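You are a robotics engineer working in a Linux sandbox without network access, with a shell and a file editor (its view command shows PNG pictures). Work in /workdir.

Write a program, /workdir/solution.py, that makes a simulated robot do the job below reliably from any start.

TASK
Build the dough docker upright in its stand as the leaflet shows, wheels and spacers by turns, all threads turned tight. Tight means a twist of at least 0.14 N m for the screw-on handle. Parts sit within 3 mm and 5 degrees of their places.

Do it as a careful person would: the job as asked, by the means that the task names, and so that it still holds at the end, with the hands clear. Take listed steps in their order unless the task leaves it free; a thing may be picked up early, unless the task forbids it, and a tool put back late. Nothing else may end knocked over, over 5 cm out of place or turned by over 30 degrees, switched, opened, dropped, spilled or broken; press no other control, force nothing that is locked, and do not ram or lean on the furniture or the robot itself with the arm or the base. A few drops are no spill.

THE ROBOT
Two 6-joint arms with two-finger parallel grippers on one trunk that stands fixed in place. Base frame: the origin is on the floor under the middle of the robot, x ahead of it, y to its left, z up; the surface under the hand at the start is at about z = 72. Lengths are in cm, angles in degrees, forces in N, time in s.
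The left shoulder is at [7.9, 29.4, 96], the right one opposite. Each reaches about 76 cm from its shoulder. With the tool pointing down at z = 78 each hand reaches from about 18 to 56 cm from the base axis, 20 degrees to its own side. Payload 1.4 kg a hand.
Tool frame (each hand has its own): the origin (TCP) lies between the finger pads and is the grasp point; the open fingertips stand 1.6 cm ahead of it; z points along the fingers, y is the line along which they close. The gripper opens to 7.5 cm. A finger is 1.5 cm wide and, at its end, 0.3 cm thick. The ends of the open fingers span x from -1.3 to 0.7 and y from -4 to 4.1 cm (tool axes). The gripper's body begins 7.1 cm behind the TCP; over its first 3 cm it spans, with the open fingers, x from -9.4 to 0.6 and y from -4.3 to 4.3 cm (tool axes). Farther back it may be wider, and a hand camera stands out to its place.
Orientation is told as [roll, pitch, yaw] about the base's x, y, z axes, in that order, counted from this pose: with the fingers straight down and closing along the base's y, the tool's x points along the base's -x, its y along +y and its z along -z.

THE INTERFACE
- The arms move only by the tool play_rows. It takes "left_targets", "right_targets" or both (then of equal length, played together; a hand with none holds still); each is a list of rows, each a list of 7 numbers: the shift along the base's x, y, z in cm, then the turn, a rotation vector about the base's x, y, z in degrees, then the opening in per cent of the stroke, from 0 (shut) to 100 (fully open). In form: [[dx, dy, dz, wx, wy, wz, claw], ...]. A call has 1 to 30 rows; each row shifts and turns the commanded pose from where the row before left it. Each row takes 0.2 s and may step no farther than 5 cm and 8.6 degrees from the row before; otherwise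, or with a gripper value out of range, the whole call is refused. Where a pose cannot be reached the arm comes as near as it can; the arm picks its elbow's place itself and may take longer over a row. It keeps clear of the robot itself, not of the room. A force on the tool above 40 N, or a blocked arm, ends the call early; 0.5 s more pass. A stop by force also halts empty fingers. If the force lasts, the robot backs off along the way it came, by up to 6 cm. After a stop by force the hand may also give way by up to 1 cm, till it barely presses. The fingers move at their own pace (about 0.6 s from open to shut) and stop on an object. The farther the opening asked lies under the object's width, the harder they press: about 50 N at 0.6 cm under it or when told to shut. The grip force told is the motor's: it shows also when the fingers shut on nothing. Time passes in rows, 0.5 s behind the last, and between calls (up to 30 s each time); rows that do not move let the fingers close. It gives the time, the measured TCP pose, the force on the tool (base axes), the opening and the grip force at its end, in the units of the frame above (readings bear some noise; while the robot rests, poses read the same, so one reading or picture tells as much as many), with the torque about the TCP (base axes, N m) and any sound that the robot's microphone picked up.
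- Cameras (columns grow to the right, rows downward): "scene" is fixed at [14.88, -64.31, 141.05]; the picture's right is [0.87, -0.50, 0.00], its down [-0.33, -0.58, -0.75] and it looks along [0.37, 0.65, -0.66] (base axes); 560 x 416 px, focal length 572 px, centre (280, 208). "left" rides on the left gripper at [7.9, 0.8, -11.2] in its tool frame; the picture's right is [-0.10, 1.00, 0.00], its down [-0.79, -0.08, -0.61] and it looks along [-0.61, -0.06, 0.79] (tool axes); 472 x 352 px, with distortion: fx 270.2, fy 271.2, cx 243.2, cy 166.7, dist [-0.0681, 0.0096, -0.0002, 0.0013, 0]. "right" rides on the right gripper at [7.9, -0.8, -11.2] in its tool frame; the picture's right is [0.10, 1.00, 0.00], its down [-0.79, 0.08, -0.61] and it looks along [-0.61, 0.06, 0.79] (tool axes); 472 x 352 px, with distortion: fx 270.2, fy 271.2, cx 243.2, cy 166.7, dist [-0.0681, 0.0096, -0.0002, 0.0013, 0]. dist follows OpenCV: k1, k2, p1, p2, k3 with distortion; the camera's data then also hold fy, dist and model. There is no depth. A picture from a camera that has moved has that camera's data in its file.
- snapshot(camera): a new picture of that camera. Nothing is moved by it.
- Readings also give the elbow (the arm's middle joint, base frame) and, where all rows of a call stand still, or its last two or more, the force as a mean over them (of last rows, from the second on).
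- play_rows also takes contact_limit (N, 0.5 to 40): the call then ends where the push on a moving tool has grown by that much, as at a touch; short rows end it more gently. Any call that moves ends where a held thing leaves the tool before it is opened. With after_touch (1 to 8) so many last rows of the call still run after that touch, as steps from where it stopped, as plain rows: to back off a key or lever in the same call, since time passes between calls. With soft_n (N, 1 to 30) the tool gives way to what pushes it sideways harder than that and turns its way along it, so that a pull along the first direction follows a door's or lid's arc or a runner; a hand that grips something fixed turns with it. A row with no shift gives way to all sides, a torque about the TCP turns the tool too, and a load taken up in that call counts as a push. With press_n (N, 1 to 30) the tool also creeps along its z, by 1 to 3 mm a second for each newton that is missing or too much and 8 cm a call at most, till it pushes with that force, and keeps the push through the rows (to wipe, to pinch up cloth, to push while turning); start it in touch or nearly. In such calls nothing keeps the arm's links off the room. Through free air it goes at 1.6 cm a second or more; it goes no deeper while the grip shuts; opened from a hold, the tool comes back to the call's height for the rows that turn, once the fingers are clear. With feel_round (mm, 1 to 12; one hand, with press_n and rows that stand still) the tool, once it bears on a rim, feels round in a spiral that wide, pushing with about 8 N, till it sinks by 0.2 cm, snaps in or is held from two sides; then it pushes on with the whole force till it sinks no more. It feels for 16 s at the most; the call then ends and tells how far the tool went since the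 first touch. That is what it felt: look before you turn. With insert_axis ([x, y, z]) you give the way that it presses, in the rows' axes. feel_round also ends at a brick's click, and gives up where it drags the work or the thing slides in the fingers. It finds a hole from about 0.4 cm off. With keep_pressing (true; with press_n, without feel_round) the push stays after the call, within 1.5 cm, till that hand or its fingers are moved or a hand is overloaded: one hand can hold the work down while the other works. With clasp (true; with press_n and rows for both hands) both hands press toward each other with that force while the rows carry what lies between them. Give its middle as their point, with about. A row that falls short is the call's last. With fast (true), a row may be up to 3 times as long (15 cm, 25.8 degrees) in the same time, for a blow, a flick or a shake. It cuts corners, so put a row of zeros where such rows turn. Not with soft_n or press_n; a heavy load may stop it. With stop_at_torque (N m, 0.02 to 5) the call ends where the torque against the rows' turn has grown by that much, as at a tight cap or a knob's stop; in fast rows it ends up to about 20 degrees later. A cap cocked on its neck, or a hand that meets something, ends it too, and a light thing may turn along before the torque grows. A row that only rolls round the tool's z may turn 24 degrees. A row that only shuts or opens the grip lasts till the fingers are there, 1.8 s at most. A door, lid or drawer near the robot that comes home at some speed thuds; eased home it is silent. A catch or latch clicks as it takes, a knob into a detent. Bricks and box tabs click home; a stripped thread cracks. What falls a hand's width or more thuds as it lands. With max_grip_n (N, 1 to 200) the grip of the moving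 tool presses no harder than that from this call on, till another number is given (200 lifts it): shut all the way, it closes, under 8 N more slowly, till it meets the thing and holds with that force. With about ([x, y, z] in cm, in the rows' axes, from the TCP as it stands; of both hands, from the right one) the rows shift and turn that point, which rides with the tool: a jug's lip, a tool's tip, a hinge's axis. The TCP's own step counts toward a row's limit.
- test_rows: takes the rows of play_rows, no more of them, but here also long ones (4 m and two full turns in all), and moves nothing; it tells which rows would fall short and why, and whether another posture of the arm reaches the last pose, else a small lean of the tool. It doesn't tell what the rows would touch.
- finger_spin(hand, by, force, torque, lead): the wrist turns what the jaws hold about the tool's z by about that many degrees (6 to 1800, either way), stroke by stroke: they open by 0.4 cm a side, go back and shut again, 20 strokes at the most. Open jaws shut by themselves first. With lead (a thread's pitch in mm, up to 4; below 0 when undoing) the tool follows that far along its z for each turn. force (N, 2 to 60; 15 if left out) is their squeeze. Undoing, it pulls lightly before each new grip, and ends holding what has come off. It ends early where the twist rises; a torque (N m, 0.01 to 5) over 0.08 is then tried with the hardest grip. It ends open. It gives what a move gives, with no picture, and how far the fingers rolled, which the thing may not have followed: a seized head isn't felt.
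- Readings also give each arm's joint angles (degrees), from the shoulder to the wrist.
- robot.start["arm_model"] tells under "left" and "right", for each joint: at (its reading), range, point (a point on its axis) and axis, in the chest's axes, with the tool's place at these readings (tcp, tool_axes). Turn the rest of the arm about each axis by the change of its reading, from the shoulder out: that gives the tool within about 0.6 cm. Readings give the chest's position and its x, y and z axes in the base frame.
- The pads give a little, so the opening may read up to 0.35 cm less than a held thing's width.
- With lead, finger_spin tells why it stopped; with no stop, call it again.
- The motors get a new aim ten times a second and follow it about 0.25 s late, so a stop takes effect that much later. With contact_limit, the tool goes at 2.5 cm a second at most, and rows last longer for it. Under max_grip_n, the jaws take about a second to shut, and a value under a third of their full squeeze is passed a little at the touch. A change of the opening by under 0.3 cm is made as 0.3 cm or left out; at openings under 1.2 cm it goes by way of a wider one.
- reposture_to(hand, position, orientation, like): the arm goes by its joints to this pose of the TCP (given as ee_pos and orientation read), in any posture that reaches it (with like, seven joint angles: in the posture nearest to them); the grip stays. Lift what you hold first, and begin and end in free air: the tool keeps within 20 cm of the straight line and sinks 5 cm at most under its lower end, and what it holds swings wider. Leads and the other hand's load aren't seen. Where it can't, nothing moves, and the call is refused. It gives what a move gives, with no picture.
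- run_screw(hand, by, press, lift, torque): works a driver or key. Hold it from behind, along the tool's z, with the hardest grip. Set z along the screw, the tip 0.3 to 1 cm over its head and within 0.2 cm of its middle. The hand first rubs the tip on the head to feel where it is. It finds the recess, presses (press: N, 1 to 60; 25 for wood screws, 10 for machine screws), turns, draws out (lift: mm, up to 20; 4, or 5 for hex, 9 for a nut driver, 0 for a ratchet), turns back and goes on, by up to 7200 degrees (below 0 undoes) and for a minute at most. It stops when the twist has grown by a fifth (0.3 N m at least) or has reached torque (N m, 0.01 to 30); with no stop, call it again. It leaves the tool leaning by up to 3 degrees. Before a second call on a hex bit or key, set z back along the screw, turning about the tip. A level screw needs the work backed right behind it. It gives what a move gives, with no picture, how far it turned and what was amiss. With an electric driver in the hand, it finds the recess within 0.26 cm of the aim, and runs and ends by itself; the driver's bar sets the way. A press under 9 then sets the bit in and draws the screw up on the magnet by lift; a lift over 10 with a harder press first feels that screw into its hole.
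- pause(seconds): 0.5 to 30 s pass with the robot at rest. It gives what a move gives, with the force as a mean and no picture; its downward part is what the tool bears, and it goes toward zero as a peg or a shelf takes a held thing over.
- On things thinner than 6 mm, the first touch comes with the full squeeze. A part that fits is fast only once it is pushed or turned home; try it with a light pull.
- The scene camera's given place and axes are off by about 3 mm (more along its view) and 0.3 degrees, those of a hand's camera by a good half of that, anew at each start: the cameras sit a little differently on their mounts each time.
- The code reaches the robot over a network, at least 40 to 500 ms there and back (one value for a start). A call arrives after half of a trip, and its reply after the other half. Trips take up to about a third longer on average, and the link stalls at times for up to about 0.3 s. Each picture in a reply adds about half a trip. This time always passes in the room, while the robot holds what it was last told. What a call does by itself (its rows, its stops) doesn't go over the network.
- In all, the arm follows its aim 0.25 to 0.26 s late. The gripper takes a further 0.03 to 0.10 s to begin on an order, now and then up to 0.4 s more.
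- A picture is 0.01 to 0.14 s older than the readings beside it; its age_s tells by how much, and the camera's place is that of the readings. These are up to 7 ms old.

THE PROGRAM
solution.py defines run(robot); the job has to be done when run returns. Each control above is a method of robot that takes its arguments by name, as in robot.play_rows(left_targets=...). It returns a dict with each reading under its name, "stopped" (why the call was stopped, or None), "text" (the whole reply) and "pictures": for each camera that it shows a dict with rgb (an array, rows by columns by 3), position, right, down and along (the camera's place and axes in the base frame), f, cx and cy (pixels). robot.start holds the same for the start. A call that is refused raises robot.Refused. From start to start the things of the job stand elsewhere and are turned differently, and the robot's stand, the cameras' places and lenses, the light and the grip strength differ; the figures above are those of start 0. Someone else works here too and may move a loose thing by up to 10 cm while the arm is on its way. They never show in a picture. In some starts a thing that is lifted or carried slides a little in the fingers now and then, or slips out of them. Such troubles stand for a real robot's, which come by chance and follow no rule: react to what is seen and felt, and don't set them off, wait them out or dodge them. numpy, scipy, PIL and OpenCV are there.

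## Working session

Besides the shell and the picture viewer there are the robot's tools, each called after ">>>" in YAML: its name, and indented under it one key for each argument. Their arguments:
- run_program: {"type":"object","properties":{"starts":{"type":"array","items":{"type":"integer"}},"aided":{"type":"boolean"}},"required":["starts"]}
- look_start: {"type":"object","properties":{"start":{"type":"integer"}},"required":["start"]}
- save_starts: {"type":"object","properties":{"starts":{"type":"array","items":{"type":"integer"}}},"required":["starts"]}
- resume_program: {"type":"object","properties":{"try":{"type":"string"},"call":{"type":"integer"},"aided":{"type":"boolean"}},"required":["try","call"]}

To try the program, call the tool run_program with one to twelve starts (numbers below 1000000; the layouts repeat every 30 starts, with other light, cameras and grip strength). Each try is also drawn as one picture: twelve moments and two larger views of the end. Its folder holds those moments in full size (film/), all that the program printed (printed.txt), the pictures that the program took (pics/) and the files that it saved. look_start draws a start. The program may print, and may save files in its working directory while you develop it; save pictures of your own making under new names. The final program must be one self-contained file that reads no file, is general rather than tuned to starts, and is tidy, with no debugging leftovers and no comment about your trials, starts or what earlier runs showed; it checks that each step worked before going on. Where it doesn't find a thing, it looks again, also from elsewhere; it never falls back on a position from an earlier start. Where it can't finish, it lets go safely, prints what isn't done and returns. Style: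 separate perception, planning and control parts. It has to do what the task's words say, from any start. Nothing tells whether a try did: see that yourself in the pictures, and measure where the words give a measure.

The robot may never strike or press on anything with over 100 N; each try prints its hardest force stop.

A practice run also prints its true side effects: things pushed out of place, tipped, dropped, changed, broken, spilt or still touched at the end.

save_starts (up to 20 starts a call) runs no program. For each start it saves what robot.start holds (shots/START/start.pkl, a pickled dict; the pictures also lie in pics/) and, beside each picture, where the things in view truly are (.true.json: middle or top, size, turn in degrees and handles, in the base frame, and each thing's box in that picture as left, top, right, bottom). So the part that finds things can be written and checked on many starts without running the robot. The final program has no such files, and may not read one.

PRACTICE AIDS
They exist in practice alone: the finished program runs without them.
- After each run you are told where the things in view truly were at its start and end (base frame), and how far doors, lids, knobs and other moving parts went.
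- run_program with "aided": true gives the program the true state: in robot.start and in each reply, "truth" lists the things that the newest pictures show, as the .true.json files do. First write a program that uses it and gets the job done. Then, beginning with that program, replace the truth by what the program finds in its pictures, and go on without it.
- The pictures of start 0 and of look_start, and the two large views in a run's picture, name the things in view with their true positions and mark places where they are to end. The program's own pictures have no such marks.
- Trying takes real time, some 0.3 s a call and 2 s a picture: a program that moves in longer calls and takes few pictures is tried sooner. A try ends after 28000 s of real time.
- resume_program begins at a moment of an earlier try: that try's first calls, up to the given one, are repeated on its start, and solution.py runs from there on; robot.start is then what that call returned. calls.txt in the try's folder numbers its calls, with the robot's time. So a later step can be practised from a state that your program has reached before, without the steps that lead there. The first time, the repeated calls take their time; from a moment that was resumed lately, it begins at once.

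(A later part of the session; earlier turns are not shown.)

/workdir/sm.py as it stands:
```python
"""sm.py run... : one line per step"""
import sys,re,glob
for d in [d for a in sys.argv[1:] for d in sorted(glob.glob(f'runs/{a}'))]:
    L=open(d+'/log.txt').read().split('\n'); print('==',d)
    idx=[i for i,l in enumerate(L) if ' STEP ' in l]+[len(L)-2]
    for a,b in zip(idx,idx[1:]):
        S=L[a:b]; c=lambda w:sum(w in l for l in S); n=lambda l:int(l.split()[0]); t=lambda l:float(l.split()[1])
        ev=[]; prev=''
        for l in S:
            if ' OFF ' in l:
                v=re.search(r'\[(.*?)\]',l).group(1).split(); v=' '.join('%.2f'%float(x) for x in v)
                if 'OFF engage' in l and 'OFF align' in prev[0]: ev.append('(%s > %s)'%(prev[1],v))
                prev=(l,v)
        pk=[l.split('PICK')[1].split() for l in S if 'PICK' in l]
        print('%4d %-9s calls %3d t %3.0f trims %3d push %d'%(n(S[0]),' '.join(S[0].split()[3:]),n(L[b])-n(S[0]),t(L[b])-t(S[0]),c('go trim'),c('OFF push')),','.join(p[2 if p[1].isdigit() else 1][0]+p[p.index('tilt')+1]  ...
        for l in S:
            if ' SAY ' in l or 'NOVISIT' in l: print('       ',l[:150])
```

>>> run_program:
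  starts: [37,35,36,43]
  aided: true

```text
start 37: the program ran to its end; ended at 1235 s after 630 calls; force stops 0; side effects: none; picture: runs/024_start37/film.png
truly, at the start (base frame, cm): docker stand middle [38.3, 0.2, 74.6], turned 38.0 degrees; docker spindle middle [34.8, -37.2, 83.9], turned -88.0 degrees; spiked wheel middle [28.2, 16.2, 73.9], turned -4.0 degrees; red spacer middle [40.1, -38.4, 73.5], turned -155.0 degrees; spiked wheel middle [33.0, 34.4, 73.9], turned -25.0 degrees; red spacer middle [26.1, -17.0, 73.5], turned 178.0 degrees; spiked wheel middle [51.6, 35.2, 73.9], turned -66.0 degrees; red spacer middle [22.2, -26.0, 73.5], turned 109.0 degrees; spiked wheel middle [37.4, 24.7, 73.9], turned 0.0 degrees; red spacer middle [46.9, -30.9, 73.5], turned 149.0 degrees; spiked wheel middle [42.7, 16.1, 73.9], turned 16.0 degrees; screw-on handle middle [36.2, -29.3, 74.2], turned -172.0 degrees; docker parts board middle [32.6, -30.2, 73.7], turned -88.0 degrees; docker leaflet middle [70.9, -12.6, 85.3], turned -86.0 degrees; spiked wheel board middle [39.5, 27.5, 72.5], turned -94.0 degrees
truly, at the end (base frame, cm): docker stand middle [38.3, 0.2, 74.6], turned 38.0 degrees; docker spindle middle [38.4, 0.2, 84.1], turned -53.0 degrees; spiked wheel middle [38.3, 0.2, 89.8], turned 39.0 degrees; red spacer middle [38.3, 0.2, 82.9], turned -105.0 degrees; spiked wheel middle [38.3, 0.2, 87.0], turned -119.0 degrees; red spacer middle [38.3, 0.2, 88.4], turned -159.0 degrees; spiked wheel middle [38.3, 0.2, 81.5], turned -118.0 degrees; red spacer middle [38.3, 0.2, 91.2], turned 158.0 degrees; spiked wheel middle [38.3, 0.2, 92.6], turned 26.0 degrees; red spacer middle [38.3, 0.2, 85.7], turned -167.0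 degrees; spiked wheel middle [38.3, 0.2, 84.3], turned -5.0 degrees; screw-on handle middle [38.3, 0.2, 97.5], turned -91.0 degrees; docker parts board middle [32.6, -30.2, 73.7], turned -88.0 degrees; spiked wheel board middle [39.5, 27.5, 72.5], turned -94.0 degrees; red towel middle [39.9, 55.2, 74.2], its own corners [[35.6, 44.7, 74.6], [48.8, 48.7, 72.3], [40.9, 51.4, 78.0], [30.0, 66.0, 72.3]], 19% lying open
[156] the wheel is not where it was.
[364] TEXT left hand out of reach, approached as far as the arm can: row 24 (row 24: the arm would meet the robot's body; short by 1.0 cm and 1.0 degrees)
[630] END t 1234.5 cpu 85

start 35: the program ran to its end; ended at 1266 s after 784 calls; force stops 0; side effects: none; picture: runs/024_start35/film.png
truly, at the start (base frame, cm): docker stand middle [36.7, 4.4, 74.6], turned -124.0 degrees; docker spindle middle [36.3, -32.0, 83.9], turned -87.0 degrees; spiked wheel middle [28.9, 22.7, 73.9], turned -77.0 degrees; red spacer middle [48.1, -33.8, 73.5], turned -133.0 degrees; spiked wheel middle [28.5, 35.9, 73.9], turned -77.0 degrees; red spacer middle [33.3, -12.5, 73.5], turned -161.0 degrees; spiked wheel middle [48.4, 39.6, 73.9], turned -82.0 degrees; red spacer middle [31.4, -25.1, 73.5], turned -21.0 degrees; spiked wheel middle [38.0, 35.8, 73.9], turned -49.0 degrees; red spacer middle [43.1, -32.2, 73.5], turned 131.0 degrees; spiked wheel middle [36.7, 23.9, 73.9], turned 102.0 degrees; screw-on handle middle [34.8, -17.8, 74.2], turned 143.0 degrees; docker parts board middle [34.0, -25.1, 73.7], turned -87.0 degrees; spiked wheel board middle [34.4, 33.8, 72.5], turned -91.0 degrees; docker leaflet middle [66.0, -18.1, 85.3], turned -90.0 degrees
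truly, at the end (base frame, cm): docker stand middle [36.7, 4.0, 74.6], turned -127.0 degrees; docker spindle middle [36.7, 4.0, 84.1], turned -39.0 degrees; spiked wheel middle [36.8, 4.0, 89.8], turned 179.0 degrees; red spacer middle [36.8, 4.0, 82.9], turned -76.0 degrees; spiked wheel middle [36.8, 4.0, 92.6], turned -60.0 degrees; red spacer middle [36.8, 4.0, 88.4], turned 167.0 degrees; spiked wheel middle [36.8, 4.0, 81.5], turned -144.0 degrees; red spacer middle [36.8, 4.0, 91.2], turned -54.0 degrees; spiked wheel middle [36.8, 4.0, 87.0], turned -110.0 degrees; red spacer middle [36.8, 4.0, 85.7], turned -180.0 degrees; spiked wheel middle [36.8, 4.0, 84.3], turned 68.0 degrees; screw-on handle middle [36.7, 4.0, 97.5], turned -90.0 degrees; spiked wheel board middle [34.4, 33.8, 72.5], turned -91.0 degrees; docker parts board middle [34.0, -25.1, 73.7], turned -87.0 degrees; red towel middle [39.9, 60.2, 74.2], its own corners [[35.6, 49.7, 74.6], [48.8, 53.7, 72.3], [40.9, 56.4, 78.0], [30.0, 71.0, 72.3]], 19% lying open; docker leaflet middle [66.0, -18.1, 85.3], turned -90.0 degrees
[784] END t 1266.1 cpu 93

start 36: the program ran to its end; ended at 1875 s after 1412 calls; force stops 0; side effects: none; picture: runs/024_start36/film.png
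truly, at the start (base frame, cm): docker stand middle [32.4, -11.3, 74.6], turned -62.0 degrees; docker spindle middle [36.4, -48.0, 83.9], turned -84.0 degrees; spiked wheel middle [25.4, 8.7, 73.9], turned 50.0 degrees; red spacer middle [47.9, -48.0, 73.5], turned -63.0 degrees; spiked wheel middle [28.5, 17.6, 73.9], turned 94.0 degrees; red spacer middle [21.1, -32.6, 73.5], turned -19.0 degrees; spiked wheel middle [46.2, 26.1, 73.9], turned -58.0 degrees; red spacer middle [25.2, -38.6, 73.5], turned -93.0 degrees; spiked wheel middle [37.6, 21.3, 73.9], turned -160.0 degrees; red spacer middle [45.7, -40.0, 73.5], turned -36.0 degrees; spiked wheel middle [44.1, 7.9, 73.9], turned 48.0 degrees; screw-on handle middle [36.5, -29.6, 74.2], turned -90.0 degrees; spiked wheel board middle [35.2, 16.9, 72.5], turned -86.0 degrees; docker parts board middle [33.7, -41.2, 73.7], turned -84.0 degrees; docker leaflet middle [65.2, -29.2, 85.3], turned -98.0 degrees
truly, at the end (base frame, cm): docker stand middle [32.2, -11.2, 74.6], turned -64.0 degrees; docker spindle middle [32.2, -11.2, 84.1], turned 26.0 degrees; spiked wheel middle [32.2, -11.1, 89.8], turned 19.0 degrees; red spacer middle [32.3, -11.2, 85.7], turned -11.0 degrees; spiked wheel middle [32.2, -11.1, 92.6], turned 169.0 degrees; red spacer middle [32.2, -11.1, 91.2], turned -76.0 degrees; spiked wheel middle [32.3, -11.2, 84.3], turned -113.0 degrees; red spacer middle [32.2, -11.1, 88.4], turned -122.0 degrees; spiked wheel middle [32.2, -11.1, 87.0], turned 161.0 degrees; red spacer middle [32.3, -11.2, 82.9], turned 23.0 degrees; spiked wheel middle [32.3, -11.2, 81.5], turned 27.0 degrees; screw-on handle middle [32.2, -11.2, 97.5], turned 167.0 degrees; docker parts board middle [33.7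, -41.2, 73.7], turned -84.0 degrees; red towel middle [39.9, 45.2, 74.2], its own corners [[35.6, 34.7, 74.6], [48.8, 38.7, 72.3], [40.9, 41.4, 78.0], [30.0, 56.0, 72.3]], 19% lying open; spiked wheel board middle [35.2, 16.9, 72.5], turned -86.0 degrees; docker leaflet middle [65.2, -29.2, 85.3], turned -98.0 degrees
[304] TEXT right hand out of reach, approached as far as the arm can: row 15 (row 15: the arm would meet the robot's body; short by 0.9 cm and 3.0 degrees)
[310] TEXT right hand out of reach, approached as far as the arm can: row 21 (row 21: the arm would meet the robot's body; short by 0.9 cm and 2.0 degrees)
[311] TEXT right hand out of reach, approached as far as the arm can: row 7 (row 7: the arm would meet the robot's body; short by 0.3 cm and 4.0 degrees)
[311] there is no free way to the spacer.
[313] no grasp fits the spacer.
[402] TEXT right hand out of reach, approached as far as the arm can: row 27 (row 27: the arm would meet the robot's body; short by 0.7 cm and 3.0 degrees)
[405] TEXT right hand out of reach, approached as far as the arm can: row 1 (row 1: the arm would meet the robot's body; short by 0.9 cm and 1.0 degrees)
[406] TEXT right hand out of reach, approached as far as the arm can: row 1 (row 1: the arm would meet the robot's body; short by 1.6 cm and 2.0 degrees)
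[408] TEXT right hand out of reach, approached as far as the arm can: row 1 (row 1: the arm would meet the robot's body; short by 1.2 cm and 1.0 degrees)
[689] the handle does not go onto its seat.
[872] the handle does not go onto its seat.
[1064] the handle does not go onto its seat.
[1254] TEXT right hand out of reach, approached as far as the arm can: row 5 (row 5: joint 4 at its end (1 is at the shoulder); short by 0.6 cm and 1.0 degrees)
[1255] the handle does not go onto its seat.
[1412] END t 1874.8 cpu 148

start 43: the program ran to its end; ended at 1081 s after 737 calls; force stops 0; side effects: none; picture: runs/024_start43/film.png
truly, at the start (base frame, cm): docker stand middle [34.8, -3.4, 74.6], turned -5.0 degrees; docker spindle middle [36.5, -38.6, 83.9], turned -88.0 degrees; spiked wheel middle [29.8, 20.2, 73.9], turned -49.0 degrees; red spacer middle [41.0, -37.1, 73.5], turned -45.0 degrees; spiked wheel middle [27.3, 30.5, 73.9], turned -159.0 degrees; red spacer middle [24.1, -24.1, 73.5], turned 85.0 degrees; spiked wheel middle [49.2, 37.0, 73.9], turned 1.0 degrees; red spacer middle [27.9, -33.3, 73.5], turned 173.0 degrees; spiked wheel middle [44.2, 28.0, 73.9], turned 144.0 degrees; red spacer middle [46.9, -35.3, 73.5], turned -88.0 degrees; spiked wheel middle [39.8, 14.4, 73.9], turned 177.0 degrees; screw-on handle middle [28.8, -38.3, 74.2], turned -180.0 degrees; docker parts board middle [34.3, -31.6, 73.7], turned -88.0 degrees; spiked wheel board middle [36.9, 26.4, 72.5], turned -84.0 degrees; docker leaflet middle [67.5, -10.1, 85.3], turned -92.0 degrees
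truly, at the end (base frame, cm): docker stand middle [34.6, -3.6, 74.6], turned -7.0 degrees; docker spindle middle [34.6, -3.6, 84.1], turned -10.0 degrees; spiked wheel middle [34.6, -3.6, 89.8], turned -9.0 degrees; red spacer middle [34.6, -3.6, 85.7], turned -12.0 degrees; spiked wheel middle [34.7, -3.6, 92.6], turned 62.0 degrees; red spacer middle [34.7, -3.6, 91.2], turned 120.0 degrees; spiked wheel middle [34.6, -3.7, 81.5], turned -59.0 degrees; red spacer middle [34.6, -3.6, 88.4], turned 137.0 degrees; spiked wheel middle [34.6, -3.6, 87.0], turned 87.0 degrees; red spacer middle [34.6, -3.6, 82.9], turned -45.0 degrees; spiked wheel middle [34.6, -3.6, 84.3], turned 151.0 degrees; screw-on handle middle [34.6, -3.6, 97.5], turned -99.0 degrees; docker parts board middle [34.3, -31.6, 73.7], turned -88.0 degrees; spiked wheel board middle [36.9, 26.4, 72.5], turned -84.0 degrees; red towel middle [39.9, 55.2, 74.2], its own corners [[35.6, 44.7, 74.6], [48.8, 48.7, 72.3], [40.9, 51.4, 78.0], [30.0, 66.0, 72.3]], 19% lying open
[116] TEXT heard: thud
[416] TEXT left hand out of reach, approached as far as the arm can: row 24 (row 24: the arm would meet the robot's body; short by 2.6 cm and 3.0 degrees)
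[737] END t 1081.2 cpu 81
```

```bash
cd /workdir && cp -r src src_v3 && python3 sm.py '024_*' | cut -c1-220
```

```text
== runs/024_start35
  30 spindle 0 calls  39 t  63 trims   6 push 1 r20 
  69 wheel 0   calls  50 t  73 trims  12 push 2 l31 
 119 spacer 1  calls  65 t  79 trims  23 push 2 r31 
 184 wheel 2   calls  67 t  89 trims  25 push 2 l31 
 251 spacer 3  calls  50 t  70 trims  14 push 2 r31 
 301 wheel 4   calls  40 t  65 trims   8 push 2 l31 
 341 spacer 5  calls  53 t  73 trims  15 push 2 r31 
 394 wheel 6   calls  36 t  62 trims   4 push 2 l31 
 430 spacer 7  calls  48 t  65 trims  14 push 2 r31 
 478 wheel 8   calls  49 t  72 trims  13 push 1 l31 
 527 handle 9  calls 257 t 484 trims  67 push 0 r0 
== runs/024_start36
  30 spindle 0 calls  42 t  65 trims   9 push 1 r20 
  72 wheel 0   calls  71 t  93 trims  27 push 2 l31 
 143 spacer 1  calls  40 t  59 trims   8 push 2 r31 
 183 wheel 2   calls  37 t  57 trims   5 push 2 l31 
 220 spacer 3  calls  41 t  60 trims   9 push 2 r31 
 261 wheel 4   calls  41 t  64 trims   9 push 2 l31 
 302 spacer 5  calls  59 t 107 trims  14 push 2 r4,r38,r31 
         304  474.0 SAY TEXT right hand out of reach, approached as far as the arm can: row 15 (row 15: the arm would meet the robot's body; short by 0.9 cm a
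         310  494.6 SAY TEXT right hand out of reach, approached as far as the arm can: row 21 (row 21: the arm would meet the robot's body; short by 0.9 cm a
         311  496.9 SAY TEXT right hand out of reach, approached as far as the arm can: row 7 (row 7: the arm would meet the robot's body; short by 0.3 cm and
         311  496.9   NOVISIT right go
         311  496.9 SAY there is no free way to the spacer.
         313  498.4 SAY no grasp fits the spacer.
 361 wheel 6   calls  39 t  60 trims   7 push 2 r31 
 400 spacer 7  calls  38 t  60 trims   5 push 2 r24 
         402  642.2 SAY TEXT right hand out of reach, approached as far as the arm can: row 27 (row 27: the arm would meet the robot's body; short by 0.7 cm a
         405  645.5 SAY TEXT right hand out of reach, approached as far as the arm can: row 1 (row 1: the arm would meet the robot's body; short by 0.9 cm and
         406  646.5 SAY TEXT right hand out of reach, approached as far as the arm can: row 1 (row 1: the arm would meet the robot's body; short by 1.6 cm and
         408  648.0 SAY TEXT right hand out of reach, approached as far as the arm can: row 1 (row 1: the arm would meet the robot's body; short by 1.2 cm and
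 438 wheel 8   calls  65 t  83 trims  25 push 1 l31 
 503 handle 9  calls 909 t 1099 trims 362 push 0 r14,r14,l0 
         689  954.3 SAY the handle does not go onto its seat.
         872 1126.1 SAY the handle does not go onto its seat.
        1064 1315.3 SAY the handle does not go onto its seat.
        1254 1494.6 SAY TEXT right hand out of reach, approached as far as the arm can: row 5 (row 5: joint 4 at its end (1 is at the shoulder); short by 0.6 
        1255 1496.2 SAY the handle does not go onto its seat.
== runs/024_start37
  31 spindle 0 calls  42 t  74 trims   9 push 1 r20 
  73 wheel 0   calls  39 t  72 trims   5 push 2 l31 
 112 spacer 1  calls  41 t  69 trims   9 push 2 r31 
 153 wheel 2   calls  39 t  72 trims   5 push 2 l31,l31 
         156  300.8 SAY the wheel is not where it was.
 192 spacer 3  calls  41 t  69 trims   9 push 2 r31 
 233 wheel 4   calls  50 t  83 trims  14 push 2 l31 
 283 spacer 5  calls  41 t  75 trims   9 push 2 l31 
 324 wheel 6   calls  38 t  68 trims   6 push 2 l31 
 362 spacer 7  calls  56 t  85 trims  15 push 2 l31 
         364  668.3 SAY TEXT left hand out of reach, approached as far as the arm can: row 24 (row 24: the arm would meet the robot's body; short by 1.0 cm an
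 418 wheel 8   calls  38 t  69 trims   6 push 1 l31 
 456 handle 9  calls 174 t 422 trims  22 push 0 r0 
== runs/024_start43
  30 spindle 0 calls  41 t  58 trims   8 push 1 r20 
  71 wheel 0   calls  49 t  62 trims  13 push 2 l31 
         116  178.1 SAY TEXT heard: thud
 120 spacer 1  calls  43 t  56 trims   9 push 2 r31 
 163 wheel 2   calls  63 t  73 trims  21 push 2 l31 
 226 spacer 3  calls  48 t  59 trims  12 push 2 r31 
 274 wheel 4   calls  51 t  63 trims  13 push 2 l31 
 325 spacer 5  calls  44 t  61 trims  10 push 2 r31 
 369 wheel 6   calls  45 t  60 trims  11 push 2 l31 
 414 spacer 7  calls  55 t  64 trims  16 push 2 l31 
         416  568.2 SAY TEXT left hand out of reach, approached as far as the arm can: row 24 (row 24: the arm would meet the robot's body; short by 2.6 cm an
 469 wheel 8   calls  60 t  74 trims  24 push 1 l31 
 529 handle 9  calls 208 t 384 trims  44 push 0 r18 
```

```bash
cd /workdir && awk '$1>=503 && $1<=620' runs/024_start36/log.txt | grep -v "see " | cut -c1-170 | head -130
```

```text
 503  776.2   go visit left [ 30.01  33.   101.1 ] miss [0.01 0.   0.1 ] F [ 2.9 -0.5  1.1] Tz -0.02 w 6.94
 503  776.2 STEP handle 9
 503  776.2 VIEWS handle
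 503  776.2 PICK handle right cost 3.95 [ 35.97 -28.76  74.2 ] slope 1 tilt 14 
 504  779.2   go visit left [ 23.07  50.31 101.1 ] miss [0.08 0.31 0.1 ] F [-1.4 -4.4 -2. ] Tz 0.02 w 6.94
 505  782.2   go visit right [ 36.44 -27.73  79.64] miss [ 0.04  0.25 -0.39] F [1.8 0.3 0.7] Tz -0.07 w 4.2
 507  783.7   go straight right [ 36.37 -27.92  78.34] miss [-0.03  0.07 -0.19] F [-0.5  0.   1.2] Tz -0.07 w 4.2
 508  784.9   go straight right [ 36.49 -27.94  76.47] miss [ 0.09  0.05 -0.06] F [2.8 1.1 0.8] Tz 0.01 w 4.2
 510  786.7   go straight right [ 36.19 -27.95  75.2 ] miss [-0.22  0.04 -0.13] F [ 2.5  1.8 -1. ] Tz 0.08 w 4.2
 511  787.7   go trim right [ 36.25 -28.02  75.1 ] miss [-0.14 -0.04  0.07] F [-1.4  0.6  1.9] Tz 0.02 w 4.2
 512  788.7   go trim right [ 36.62 -27.91  74.9 ] miss [ 0.21  0.06 -0.15] F [1.  0.2 1.3] Tz -0.01 w 4.2
 513  789.7   go trim right [ 36.29 -28.02  74.99] miss [-0.07 -0.04 -0.  ] F [ 1.   0.9 -0.2] Tz 0.0 w 4.2
 515  791.5   grip right True 2.32
 516  793.1   go straight right [ 36.47 -28.02  79.83] miss [ 0.19  0.01 -0.08] F [ 1.5 -0.3 -2.3] Tz -0.01 w 2.32
 517  793.1 HELD handle [ 0.13 -0.01 -0.05 -0.82  1.46  0.01] [ 1.41  0.39 -0.41  1.76 -0.09  1.85]
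 517  793.1 PRESENT
 518  799.0   go visit right [ 31.64 -10.95 102.28] miss [-0.22  0.2  -0.25] F [-0.9  1.9 -1.1] Tz 0.0 w 2.32
 520  805.9   go visit left [24.04  2.93 90.17] miss [-0.3   0.06 -0.83] F [ 2.  -2.2  0.7] Tz 0.02 w 7.5
 522  808.7   go visit left [24.88 -4.58 97.98] miss [-0.02  0.05  0.38] F [ 1.3 -1.6 -0.3] Tz -0.01 w 7.5
 523  808.7 ENGAGE
 524  810.5   go straight right [ 31.42 -11.34  99.69] miss [-0.3  -0.14 -0.4 ] F [ 1.2 -0.3  1.6] Tz 0.03 w 2.32
 525  811.5   go trim right [ 31.96 -11.22  99.87] miss [ 0.24 -0.01  0.04] F [ 0.  -0.9  1.5] Tz -0.04 w 2.32
 526  812.5   go trim right [ 31.83 -11.2   99.68] miss [ 0.12  0.01 -0.09] F [-1.5  1.6  0.4] Tz -0.08 w 2.32
 527  813.5   go trim right [ 31.62 -11.26  99.75] miss [-0.08 -0.03 -0.08] F [ 2.8  0.8 -1.5] Tz 0.03 w 2.32
 528  814.5   go trim right [ 31.67 -11.2   99.82] miss [-0.04  0.05  0.01] F [ 1.8 -0.4 -1.7] Tz 0.0 w 2.32
 530  814.5  OFF keep_in_sight [ 0.13 -0.2   0.18] tilt 0.2 yaw 25.2 [0.06 0.06 0.05]
 531  816.7   go trim right [ 31.68 -11.42  99.64] miss [-0.05 -0.16 -0.2 ] F [ 1.9  1.6 -0.6] Tz -0.01 w 2.32
 532  817.8   go trim right [ 31.67 -11.27  99.9 ] miss [-0.02  0.04  0.05] F [ 2.4 -0.3 -1.2] Tz -0.02 w 2.32
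 534  817.8  OFF keep_in_sight [ 0.02 -0.26  0.3 ] tilt 0.6 yaw -21.4 [0.06 0.06 0.05]
 535  820.0   go trim right [ 31.55 -11.48  99.63] miss [-0.17 -0.16 -0.25] F [ 2.6  0.5 -0.8] Tz 0.04 w 2.32
 536  821.0   go trim right [ 31.59 -11.35  99.91] miss [-0.1  -0.01 -0.05] F [ 1.6  0.4 -1.1] Tz -0.04 w 2.32
 537  822.0   go trim right [ 31.64 -11.38  99.68] miss [-0.05 -0.05 -0.21] F [-1.6  0.6 -0.3] Tz -0.05 w 2.32
 538  823.0   go trim right [ 31.69 -11.38  99.79] miss [-0.02 -0.01 -0.07] F [ 0.6  1.2 -1. ] Tz -0.05 w 2.32
 540  823.0  OFF keep_in_sight [ 0.   -0.2   0.17] tilt 0.1 yaw -24.9 [0.05 0.06 0.05]
 541  825.1   go trim right [ 31.64 -11.47  99.66] miss [-0.08 -0.11 -0.16] F [ 1.9  0.4 -0.8] Tz -0.06 w 2.32
 542  826.1   go trim right [ 31.59 -11.4   99.78] miss [-0.11 -0.01 -0.08] F [-0.1 -0.2 -1.4] Tz -0.04 w 2.32
 543  827.2   go trim right [ 31.69 -11.33  99.93] miss [0.   0.06 0.07] F [ 2.3  1.1 -2.7] Tz -0.03 w 2.32
 544  828.2   go trim right [ 31.76 -11.44  99.77] miss [ 0.06 -0.05 -0.05] F [2.5 0.6 0.2] Tz 0.05 w 2.32
 546  828.2  OFF keep_in_sight [-0.09 -0.15  0.19] tilt 0.2 yaw -39.8 [0.05 0.06 0.05]
 547  830.4   go trim right [ 31.52 -11.46  99.72] miss [-0.22 -0.06 -0.1 ] F [ 2.   0.8 -1.5] Tz -0.02 w 2.32
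 548  831.8   go trim right [ 31.67 -11.42  99.9 ] miss [-0.06  0.01  0.02] F [0.7 0.  0.4] Tz 0.0 w 2.32
 550  831.8  OFF keep_in_sight [-0.14 -0.28  0.45] tilt 0.6 yaw -38.6 [0.05 0.08 0.08]
 551  833.9   go trim right [ 31.38 -11.56  99.93] miss [-0.36 -0.14 -0.08] F [-2.2  0.9 -2.4] Tz -0.07 w 2.32
 552  834.9   go trim right [ 31.88 -11.48  99.98] miss [ 0.18 -0.03 -0.02] F [-1.3  0.3  0.2] Tz -0.04 w 2.32
 553  835.9   go trim right [ 31.55 -11.44  99.66] miss [-0.18  0.02 -0.3 ] F [-1.6  1.2 -0.8] Tz 0.0 w 2.32
 554  836.9   go trim right [ 31.77 -11.47 100.2 ] miss [ 0.07 -0.02  0.2 ] F [ 0.4  0.8 -1.2] Tz 0.0 w 2.32
 556  836.9  OFF keep_in_sight [-0.1  -0.28  0.63] tilt 1.1 yaw -15.4 [0.05 0.06 0.05]
 557  839.0   go trim right [ 31.48 -11.55  99.96] miss [-0.26 -0.1  -0.06] F [-2.9  1.6 -1.7] Tz 0.0 w 2.32
 558  840.0   go trim right [ 31.75 -11.47  99.98] miss [ 0.03  0.   -0.02] F [-1.9  0.9  0.3] Tz -0.1 w 2.32
 560  840.0  OFF keep_in_sight [ 0.05 -0.23  0.31] tilt 0.3 yaw 29.4 [0.05 0.06 0.05]
 561  843.3   go lower right [ 31.88 -11.08  99.62] miss [-0.15  0.23  0.81] F [ 0.7 -1.1  2.8] Tz 0.06 w 2.32
 563  843.3  OFF engage [ 0.23 -0.34  0.07] tilt 2.6 yaw -13.8 [0.08 0.07 0.05]
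 564  845.4   go straight right [ 32.   -11.18 100.49] miss [ 0.16  0.03 -0.08] F [ 0.2 -0.4 -3.4] Tz 0.03 w 2.32
 566  845.4  OFF engage [-0.98 -0.    0.83] tilt 1.8 yaw 40.3 [0.18 0.09 0.06]
 567  847.6   go straight right [ 31.61 -10.26 100.44] miss [-0.16 -0.07  0.35] F [ 2.7 -1.6  0.5] Tz 0.07 w 2.32
 568  848.5   go trim right [ 31.85 -10.2  100.13] miss [0.07 0.02 0.1 ] F [-1.2 -0.4  1.1] Tz 0.0 w 2.32
 569  849.5   go trim right [ 31.7  -10.25  99.97] miss [-0.07 -0.05 -0.14] F [ 1.7  1.3 -0.7] Tz -0.06 w 2.32
 570  850.5   go trim right [ 31.9  -10.13  99.97] miss [ 0.13  0.07 -0.11] F [2.3 0.2 0.9] Tz 0.02 w 2.32
 571  851.5   go trim right [ 31.71 -10.26  99.87] miss [-0.06 -0.07 -0.17] F [ 4.5 -1.8  0. ] Tz 0.04 w 2.32
 573  851.5  OFF keep_in_sight [-0.68  0.29  0.22] tilt 1.0 yaw -43.2 [0.21 0.08 0.06]
 574  853.9   go trim right [31.89 -9.81 99.65] miss [-0.08 -0.13 -0.15] F [-2.2 -0.3  0.2] Tz -0.08 w 2.32
 575  855.0   go trim right [31.96 -9.71 99.56] miss [ 0.   -0.02 -0.24] F [-3.3  0.4 -1.5] Tz -0.03 w 2.32
 576  855.9   go trim right [31.94 -9.65 99.78] miss [-0.01  0.03 -0.02] F [ 1.   0.  -1.9] Tz -0.02 w 2.32
 578  855.9  OFF keep_in_sight [ 1.58 -0.42 -0.02] tilt 1.7 yaw 30.0 [0.14 0.09 0.06]
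 579  858.2   go trim right [ 32.04 -10.82 100.32] miss [-0.01 -0.1   0.23] F [ 2.8 -0.6 -0.1] Tz 0.05 w 2.32
 580  859.1   go trim right [ 32.51 -10.8   99.65] miss [ 0.09  0.03 -0.23] F [-3.4 -0.3 -1.6] Tz 0.06 w 2.32
 581  860.1   go trim right [ 32.38 -10.8   99.77] miss [-0.03  0.02 -0.11] F [ 3.6 -0.7 -0.4] Tz 0.06 w 2.32
 583  860.1  OFF keep_in_sight [-1.17 -0.33  0.31] tilt 3.3 yaw -7.5 [0.17 0.08 0.06]
 584  862.3   go trim right [ 31.87 -10.3   99.69] miss [-0.12 -0.09 -0.15] F [-2.6  1.3 -0.6] Tz -0.08 w 2.32
 585  863.5   go trim right [ 31.93 -10.16  99.82] miss [-0.04  0.07 -0.04] F [ 1.8 -0.8  0.7] Tz 0.01 w 2.32
 586  864.5   go trim right [ 31.97 -10.24  99.67] miss [-0.01 -0.03 -0.07] F [-1.  -0.9 -0.1] Tz 0.01 w 2.32
 588  864.5  OFF keep_in_sight [ 0.42 -0.68  0.07] tilt 2.4 yaw 43.7 [0.08 0.07 0.05]
 589  866.7   go trim right [ 31.69 -10.8   99.72] miss [-0.12 -0.08 -0.03] F [ 4.5 -1.3  1. ] Tz 0.07 w 2.32
 590  867.7   go trim right [ 31.86 -10.77  99.75] miss [ 0.06 -0.05 -0.01] F [-1.9 -0.5 -0.8] Tz -0.01 w 2.32
 591  868.7   go trim right [ 31.81 -10.73  99.76] miss [ 0.01 -0.01 -0.04] F [-0.5 -0.4  0. ] Tz -0.04 w 2.32
 593  868.7  OFF keep_in_sight [ 0.06 -0.23  0.04] tilt 4.2 yaw -44.3 [0.07 0.06 0.05]
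 594  870.9   go trim right [ 31.61 -10.84  99.54] miss [-0.18 -0.06 -0.25] F [ 3.8  0.5 -1.5] Tz 0.04 w 2.32
 595  871.9   go trim right [ 31.91 -10.85  99.88] miss [ 0.13 -0.05  0.1 ] F [ 0.4 -0.3 -0.1] Tz 0.01 w 2.32
 596  872.9   go trim right [ 31.56 -10.71  99.54] miss [-0.22  0.09 -0.25] F [ 0.5  0.  -0.5] Tz 0.0 w 2.32
 597  873.9   go trim right [ 31.81 -10.89  99.73] miss [ 0.06 -0.11 -0.06] F [ 0.7  0.2 -1.4] Tz 0.01 w 2.32
 599  873.9  OFF keep_in_sight [-0.06 -0.21  0.22] tilt 4.6 yaw -35.7 [0.06 0.06 0.05]
 600  876.1   go trim right [ 31.66 -10.9   99.91] miss [-0.11 -0.08  0.11] F [ 1.6  0.5 -0.7] Tz -0.02 w 2.32
 601  877.0   go trim right [ 31.66 -10.82  99.77] miss [-0.11  0.03 -0.01] F [-3.6  0.8 -2.4] Tz -0.06 w 2.32
 602  878.0   go trim right [ 31.88 -10.76  99.76] miss [ 0.12  0.07 -0.03] F [ 0.8 -1.2  0.9] Tz 0.06 w 2.32
 603  879.1   go trim right [ 31.82 -10.84  99.88] miss [ 0.05 -0.01  0.09] F [ 4.   0.4 -1.3] Tz 0.05 w 2.32
 605  879.1  OFF keep_in_sight [-2.03  0.15  0.26] tilt 1.1 yaw -23.6 [0.19 0.09 0.06]
 606  882.3   go lower right [ 32.19 -10.68  99.59] miss [-0.04  0.1   0.68] F [-1.7  0.4  2. ] Tz 0.02 w 2.32
 608  882.3  OFF engage [-0.16 -0.35  0.11] tilt 3.8 yaw -28.9 [0.08 0.07 0.05]
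 609  884.4   go straight right [ 32.02 -10.91 100.6 ] miss [-0.03  0.    0.12] F [ 1.7  0.  -0.1] Tz -0.02 w 2.32
 611  884.4  OFF engage [-0.76  0.09  1.02] tilt 2.1 yaw -34.2 [0.17 0.09 0.06]
 612  886.6   go straight right [ 31.94  -9.99 100.  ] miss [-0.03  0.01  0.01] F [-2.4 -0.8  0.5] Tz 0.03 w 2.32
 614  886.6  OFF keep_in_sight [-0.43 -0.12  0.52] tilt 0.3 yaw -20.7 [0.17 0.08 0.06]
 615  889.0   go trim right [31.94 -9.78 99.76] miss [ 0.01 -0.08 -0.18] F [-3.   0.1 -1.1] Tz -0.03 w 2.32
 616  889.9   go trim right [32.03 -9.69 99.95] miss [0.1  0.03 0.07] F [-1.4 -1.3 -0.9] Tz -0.07 w 2.32
 617  891.0   go trim right [31.93 -9.67 99.87] miss [-0.    0.04  0.01] F [-3.2  0.3 -2.2] Tz -0.05 w 2.32
 619  891.0  OFF keep_in_sight [ 1.15 -1.07  0.22] tilt 1.5 yaw -34.3 [0.11 0.08 0.06]
 620  893.4   go trim right [ 31.67 -11.    99.93] miss [ 0.01 -0.09  0.15] F [ 0.8  1.2 -2.1] Tz 0.04 w 2.32
```

```bash
cd /workdir && cat src/e_models.py; cat tr.py ov.py
```

```text
# ======================================================================================
# Perception, part 2: what the things and the grippers look like.
# ======================================================================================

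TABLE = 72.0
BOARD_HEIGHT = 1.0
SOCKET_TOP, SOCKET_FLOOR = 5.2, 1.2
SOCKET, GRIP = 2.5, 2.4
SEAT, SHOULDER, TIP = 7.4, 20.5, 21.75
HANDLE_LENGTH = 7.4
MOUTH = shift(x=HANDLE_LENGTH / 2) @ turn(y=-90)
WHEEL_HEIGHT, SPACER_HEIGHT = 1.8, 1.0
PEG_ON_BOARD = np.array([5.0, 6.2])


class Model:
    """A kind of thing: its shape for the eyes, its blocks for the planner, and the width by which it is held.

    shape_aloft: its shape off the table, where what lies behind a white thing may be brighter still.
    gaps: how far from its sides the open fingers may pass, the best first.
    rest: the height of its origin over the ground. slide: how far it may slide down in the fingers and still be held.
    """

    def __init__(self, kind, shape, blocks=(), height=0.0, width=0.0, gaps=(0.9, 0.5)):
        self.kind, self.shape, self.blocks = kind, shape, list(blocks)
        self.height, self.width, self.gaps = height, width, gaps
        self.rest, self.slide = (0.0, 2.5) if kind == 'spindle' else (height / 2, 0.0)
        self.shape_aloft = shape.untinted() if kind == 'wheel' else shape
        self.skin = shape.points[np.unique(np.round(shape.points / 0.8), axis=0, return_index=True)[1]]


def stand_model():
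    solids = [prism(rectangle(16, 12), 0, SOCKET_FLOOR, 'blue'), prism(rectangle(4.3, 4.3), SOCKET_FLOOR, SOCKET_TOP)]
    shape = Shape(solids, [(rectangle(SOCKET, SOCKET), shift(z=SOCKET_TOP))], spacing=0.25)
    return Model('stand', shape, [box(16, 12, 0, SOCKET_FLOOR), box(4.3, 4.3, 0, SOCKET_TOP)])


def board_model():
    shape = Shape([prism(rectangle(32, 27), 0, BOARD_HEIGHT, 'slate', creases=False)], spacing=0.4)
    return Model('board', shape, [box(32, 27, 0, BOARD_HEIGHT)])


def bore(half):
    return [(circle(0.54), turn(x=flip) @ shift(z=half)) for flip in (0, 180)]


def wheel_model():
    half = WHEEL_HEIGHT / 2
    spike = stack([(circle(0.27, 8), 1.47), (circle(0.16, 8), 2.73)], 'white', creases=False)
    spikes = [spike.moved(turn(z=18 * k) @ shift(z=-0.505 * (-1) ** k) @ turn(y=90)) for k in range(20)]
    shape = Shape([prism(circle(1.52), -half, half, 'white'), *spikes], bore(half), spacing=0.2)
    return Model('wheel', shape, [drum(2.75, -half, half)], WHEEL_HEIGHT, 5.4)


def spacer_model():
    half = SPACER_HEIGHT / 2
    shape = Shape([prism(circle(1.2), -half, half, 'red')], bore(half))
    return Model('spacer', shape, [drum(1.2, -half, half)], SPACER_HEIGHT, 2.4)


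def stack_top(count):
    return SEAT + sum(ring.height for ring in RINGS[:count])


def wooden_grip(bottom, top):
    end, side = rectangle(GRIP - 0.3, GRIP - 0.3, 0.1), rectangle(GRIP, GRIP, 0.25)
    return stack([(end, bottom), (side, bottom + 0.15), (side, top - 0.15), (end, top)], 'wood', creases=False)


def spindle_model(count):
    """The spindle with so many rings on it."""
    top = stack_top(count)
    solids = [wooden_grip(0, SEAT - 0.4), prism(circle(1.15), SEAT - 0.4, SEAT), prism(circle(0.4), SHOULDER - 0.1, TIP)]
    solids += [prism(circle(0.5), top, SHOULDER)] if top < SHOULDER - 0.3 else []
    for k, ring in enumerate(RINGS[:count]):
        radius, material = (1.2, 'red') if ring is SPACER else (1.52, None)
        solids.append(prism(circle(radius), stack_top(k), stack_top(k + 1), material))
    blocks = [box(GRIP, GRIP, 0, SEAT), drum(0.8, SEAT, TIP)] + [drum(2.75, SEAT, top)] * (count > 0)
    return Model('spindle', Shape(solids), blocks, TIP, 1.0, [2.0])


def handle_model():
    """The handle as it lies, with x toward its mouth."""
    solids = [wooden_grip(1.45, HANDLE_LENGTH), prism(circle(1.12), 0, 1.45)]
    shape = Shape([solid.moved(MOUTH) for solid in solids], [(circle(0.43), MOUTH @ turn(x=180))])
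    return Model('handle', shape, [box(HANDLE_LENGTH, GRIP, -GRIP / 2, GRIP / 2)], GRIP, GRIP)


def holder_model():
    return Model('holder', Shape([prism(rectangle(3.6, 3.6), 0, 2.5, 'dark')], spacing=0.3), [box(3.8, 3.8, 0, 2.6)])


def peg_model():
    return Model('peg', Shape([prism(circle(0.3, 8), 0, 1)]), [drum(0.6, 0, 1.3)])


STAND, BOARD, WHEEL, SPACER = stand_model(), board_model(), wheel_model(), spacer_model()
RINGS = [WHEEL, SPACER] * 4 + [WHEEL]
SPINDLE, HANDLE, HOLDER, PEG = spindle_model(0), handle_model(), holder_model(), peg_model()


def loft(*layers):
    """The convex body spanned by rectangles, each given as z, least and most x, least and most y."""
    return Solid([[x, y, z] for z, x0, x1, y0, y1 in layers for x in (x0, x1) for y in (y0, y1)], creases=False)


class Gripper:
    """The gripper of one hand at one opening, in tool axes. CORNER is the lowest point of tilted fingers."""

    FINGER = [loft((1.6, -0.57, 0.54, 0.03, 0.29), (0.4, -1.67, 0.54, 0.03, 0.5), (-1.0, -2.6, 0.54, 0.03, 0.76)),
              loft((-1.0, -2.6, 0.54, 0, 0.76), (-3.2, -4.3, 0.65, 0, 1.5), (-5.4, -4.3, 0.65, 0, 2.5)),
              loft((-3.2, -4.3, -4, 0, 1.5), (-5.2, -9.4, -4, 0, 2.4), (-7.2, -9.4, 0.65, 0, 2.5), (-5.4, -4, 0.65, 0, 2.5))]
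    CORNER = np.array([0.54, 0.0, 1.6])

    def __init__(self, hand, opening):
        y = 0.8 if hand == 'left' else -0.8
        sides = [pose([0, side * opening / 2, 0], np.diag([1, side, 1])) for side in (1, -1)]
        self.fingers = [solid.moved(side) for solid in self.FINGER for side in sides]
        self.body = [loft((-5.7, -9.4, 0.6, -4, 4), (-7.1, -9.4, 0.6, -4.6, 4.6), (-10.1, -9.4, 0.6, -4.6, 4.6)),
                     prism(circle(3.0, 12) + [-4.4, 0], -19, -10),
                     loft((-11.3, -2, 8, y - 0.7, y + 0.7), (-14, -2, 8, y - 0.7, y + 0.7)),
                     loft((-10.6, 7, 10.6, y - 1.3, y + 1.3), (-14.2, 7, 10.6, y - 1.3, y + 1.3))]
        self.finger_skin = np.vstack([solid.skin(0.7 if k < 2 else 1.8) for k, solid in enumerate(self.fingers)])
        self.body_skin = np.vstack([solid.skin(1.6) for solid in self.body])
        self.blocks = [box(5, opening + 2, -4, 1.6).moved(shift(x=-1.8)),
                       box(10, max(opening + 5, 9.2), -10.1, -4).moved(shift(x=-4.4)),
                       drum(3.2, -19, -10).moved(shift(x=-4.4)), box(12, 2.6, -14.2, -10.6).moved(shift(4.6, y))]


@functools.lru_cache(maxsize=None)
def gripper(hand, quarters):
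    return Gripper(hand, quarters / 4)


def gripper_at(hand, opening):
    return gripper(hand, round(4 * opening))


OPEN_FINGERTIPS = Shape(gripper_at('left', STROKE).fingers[:2], spacing=0.12, above=-0.9)
import pickle,sys
start,P=pickle.load(open(f'/workdir/runs/{sys.argv[1]}/pics.pkl','rb')); lo,hi=int(sys.argv[2]),int(sys.argv[3]); last=None
for p in P:
    if lo<=p['n']<=hi and p['truth']:
        t=' '.join('%s %s y%d t%d;'%(x['name'].split()[-1],x['centre'],x['yaw'],x['tilt']) for x in p['truth'] if any(w in x['name'] for w in sys.argv[4:]))
        if t!=last: print(p['n'],p['camera'],t)
        last=t
"""ov.py run call... : overlays of the pictures taken at these calls -> v/a.png"""
exec(open('dbg.py').read())
import sys,glob
def load_run(run):
    d='runs/'+run; start,P=pickle.load(open(d+'/pics.pkl','rb'))
    F=sorted([f for f in glob.glob(d+'/pics/*.png') if int(f.split('/')[-1].split('_')[0])>0],key=lambda f:int(f.split('/')[-1].split('_')[0]))
    if len(F)!=len(P): print('files',len(F),'pics',len(P))
    for p,f in zip(P[::-1],F[::-1]) if len(F)>len(P) else zip(P,F): p['file']=f
    return start,P
def rgb_of(run,p): return cv2.imread(p['file'])
if __name__=='__main__':
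    run=sys.argv[1]; start,P=load_run(run); P={p['n']:p for p in P}; ims=[]; args=sys.argv[2:]; crop='c' in args; raw='r' in args
    for n in [int(a) for a in args if a.isdigit()]:
        p=P[n]; sc=4 if crop else 1.35; im=cv2.resize(rgb_of(run,p),None,fx=sc,fy=sc,interpolation=cv2.INTER_CUBIC)
        for name,px,ok in [] if raw else p['marks']:
            for u in np.float32(px): cv2.circle(im,tuple(np.round(((u+.5)*sc-.5)*16).astype(int)),10 if crop else 5,(0,255,0) if ok else (0,0,255),-1,cv2.LINE_AA,4)
        if crop:
            c=np.float32(p['marks'][-1][1]).mean(0) if 'f' not in args else np.float32(p['marks'][0][1]).mean(0); im=cv2.getRectSubPix(im,(640,480),tuple(float(v) for v in c*sc))
        ims.append(im)
    mont(ims,'v/a.png',2,1,[a for a in args if a.isdigit()])
```

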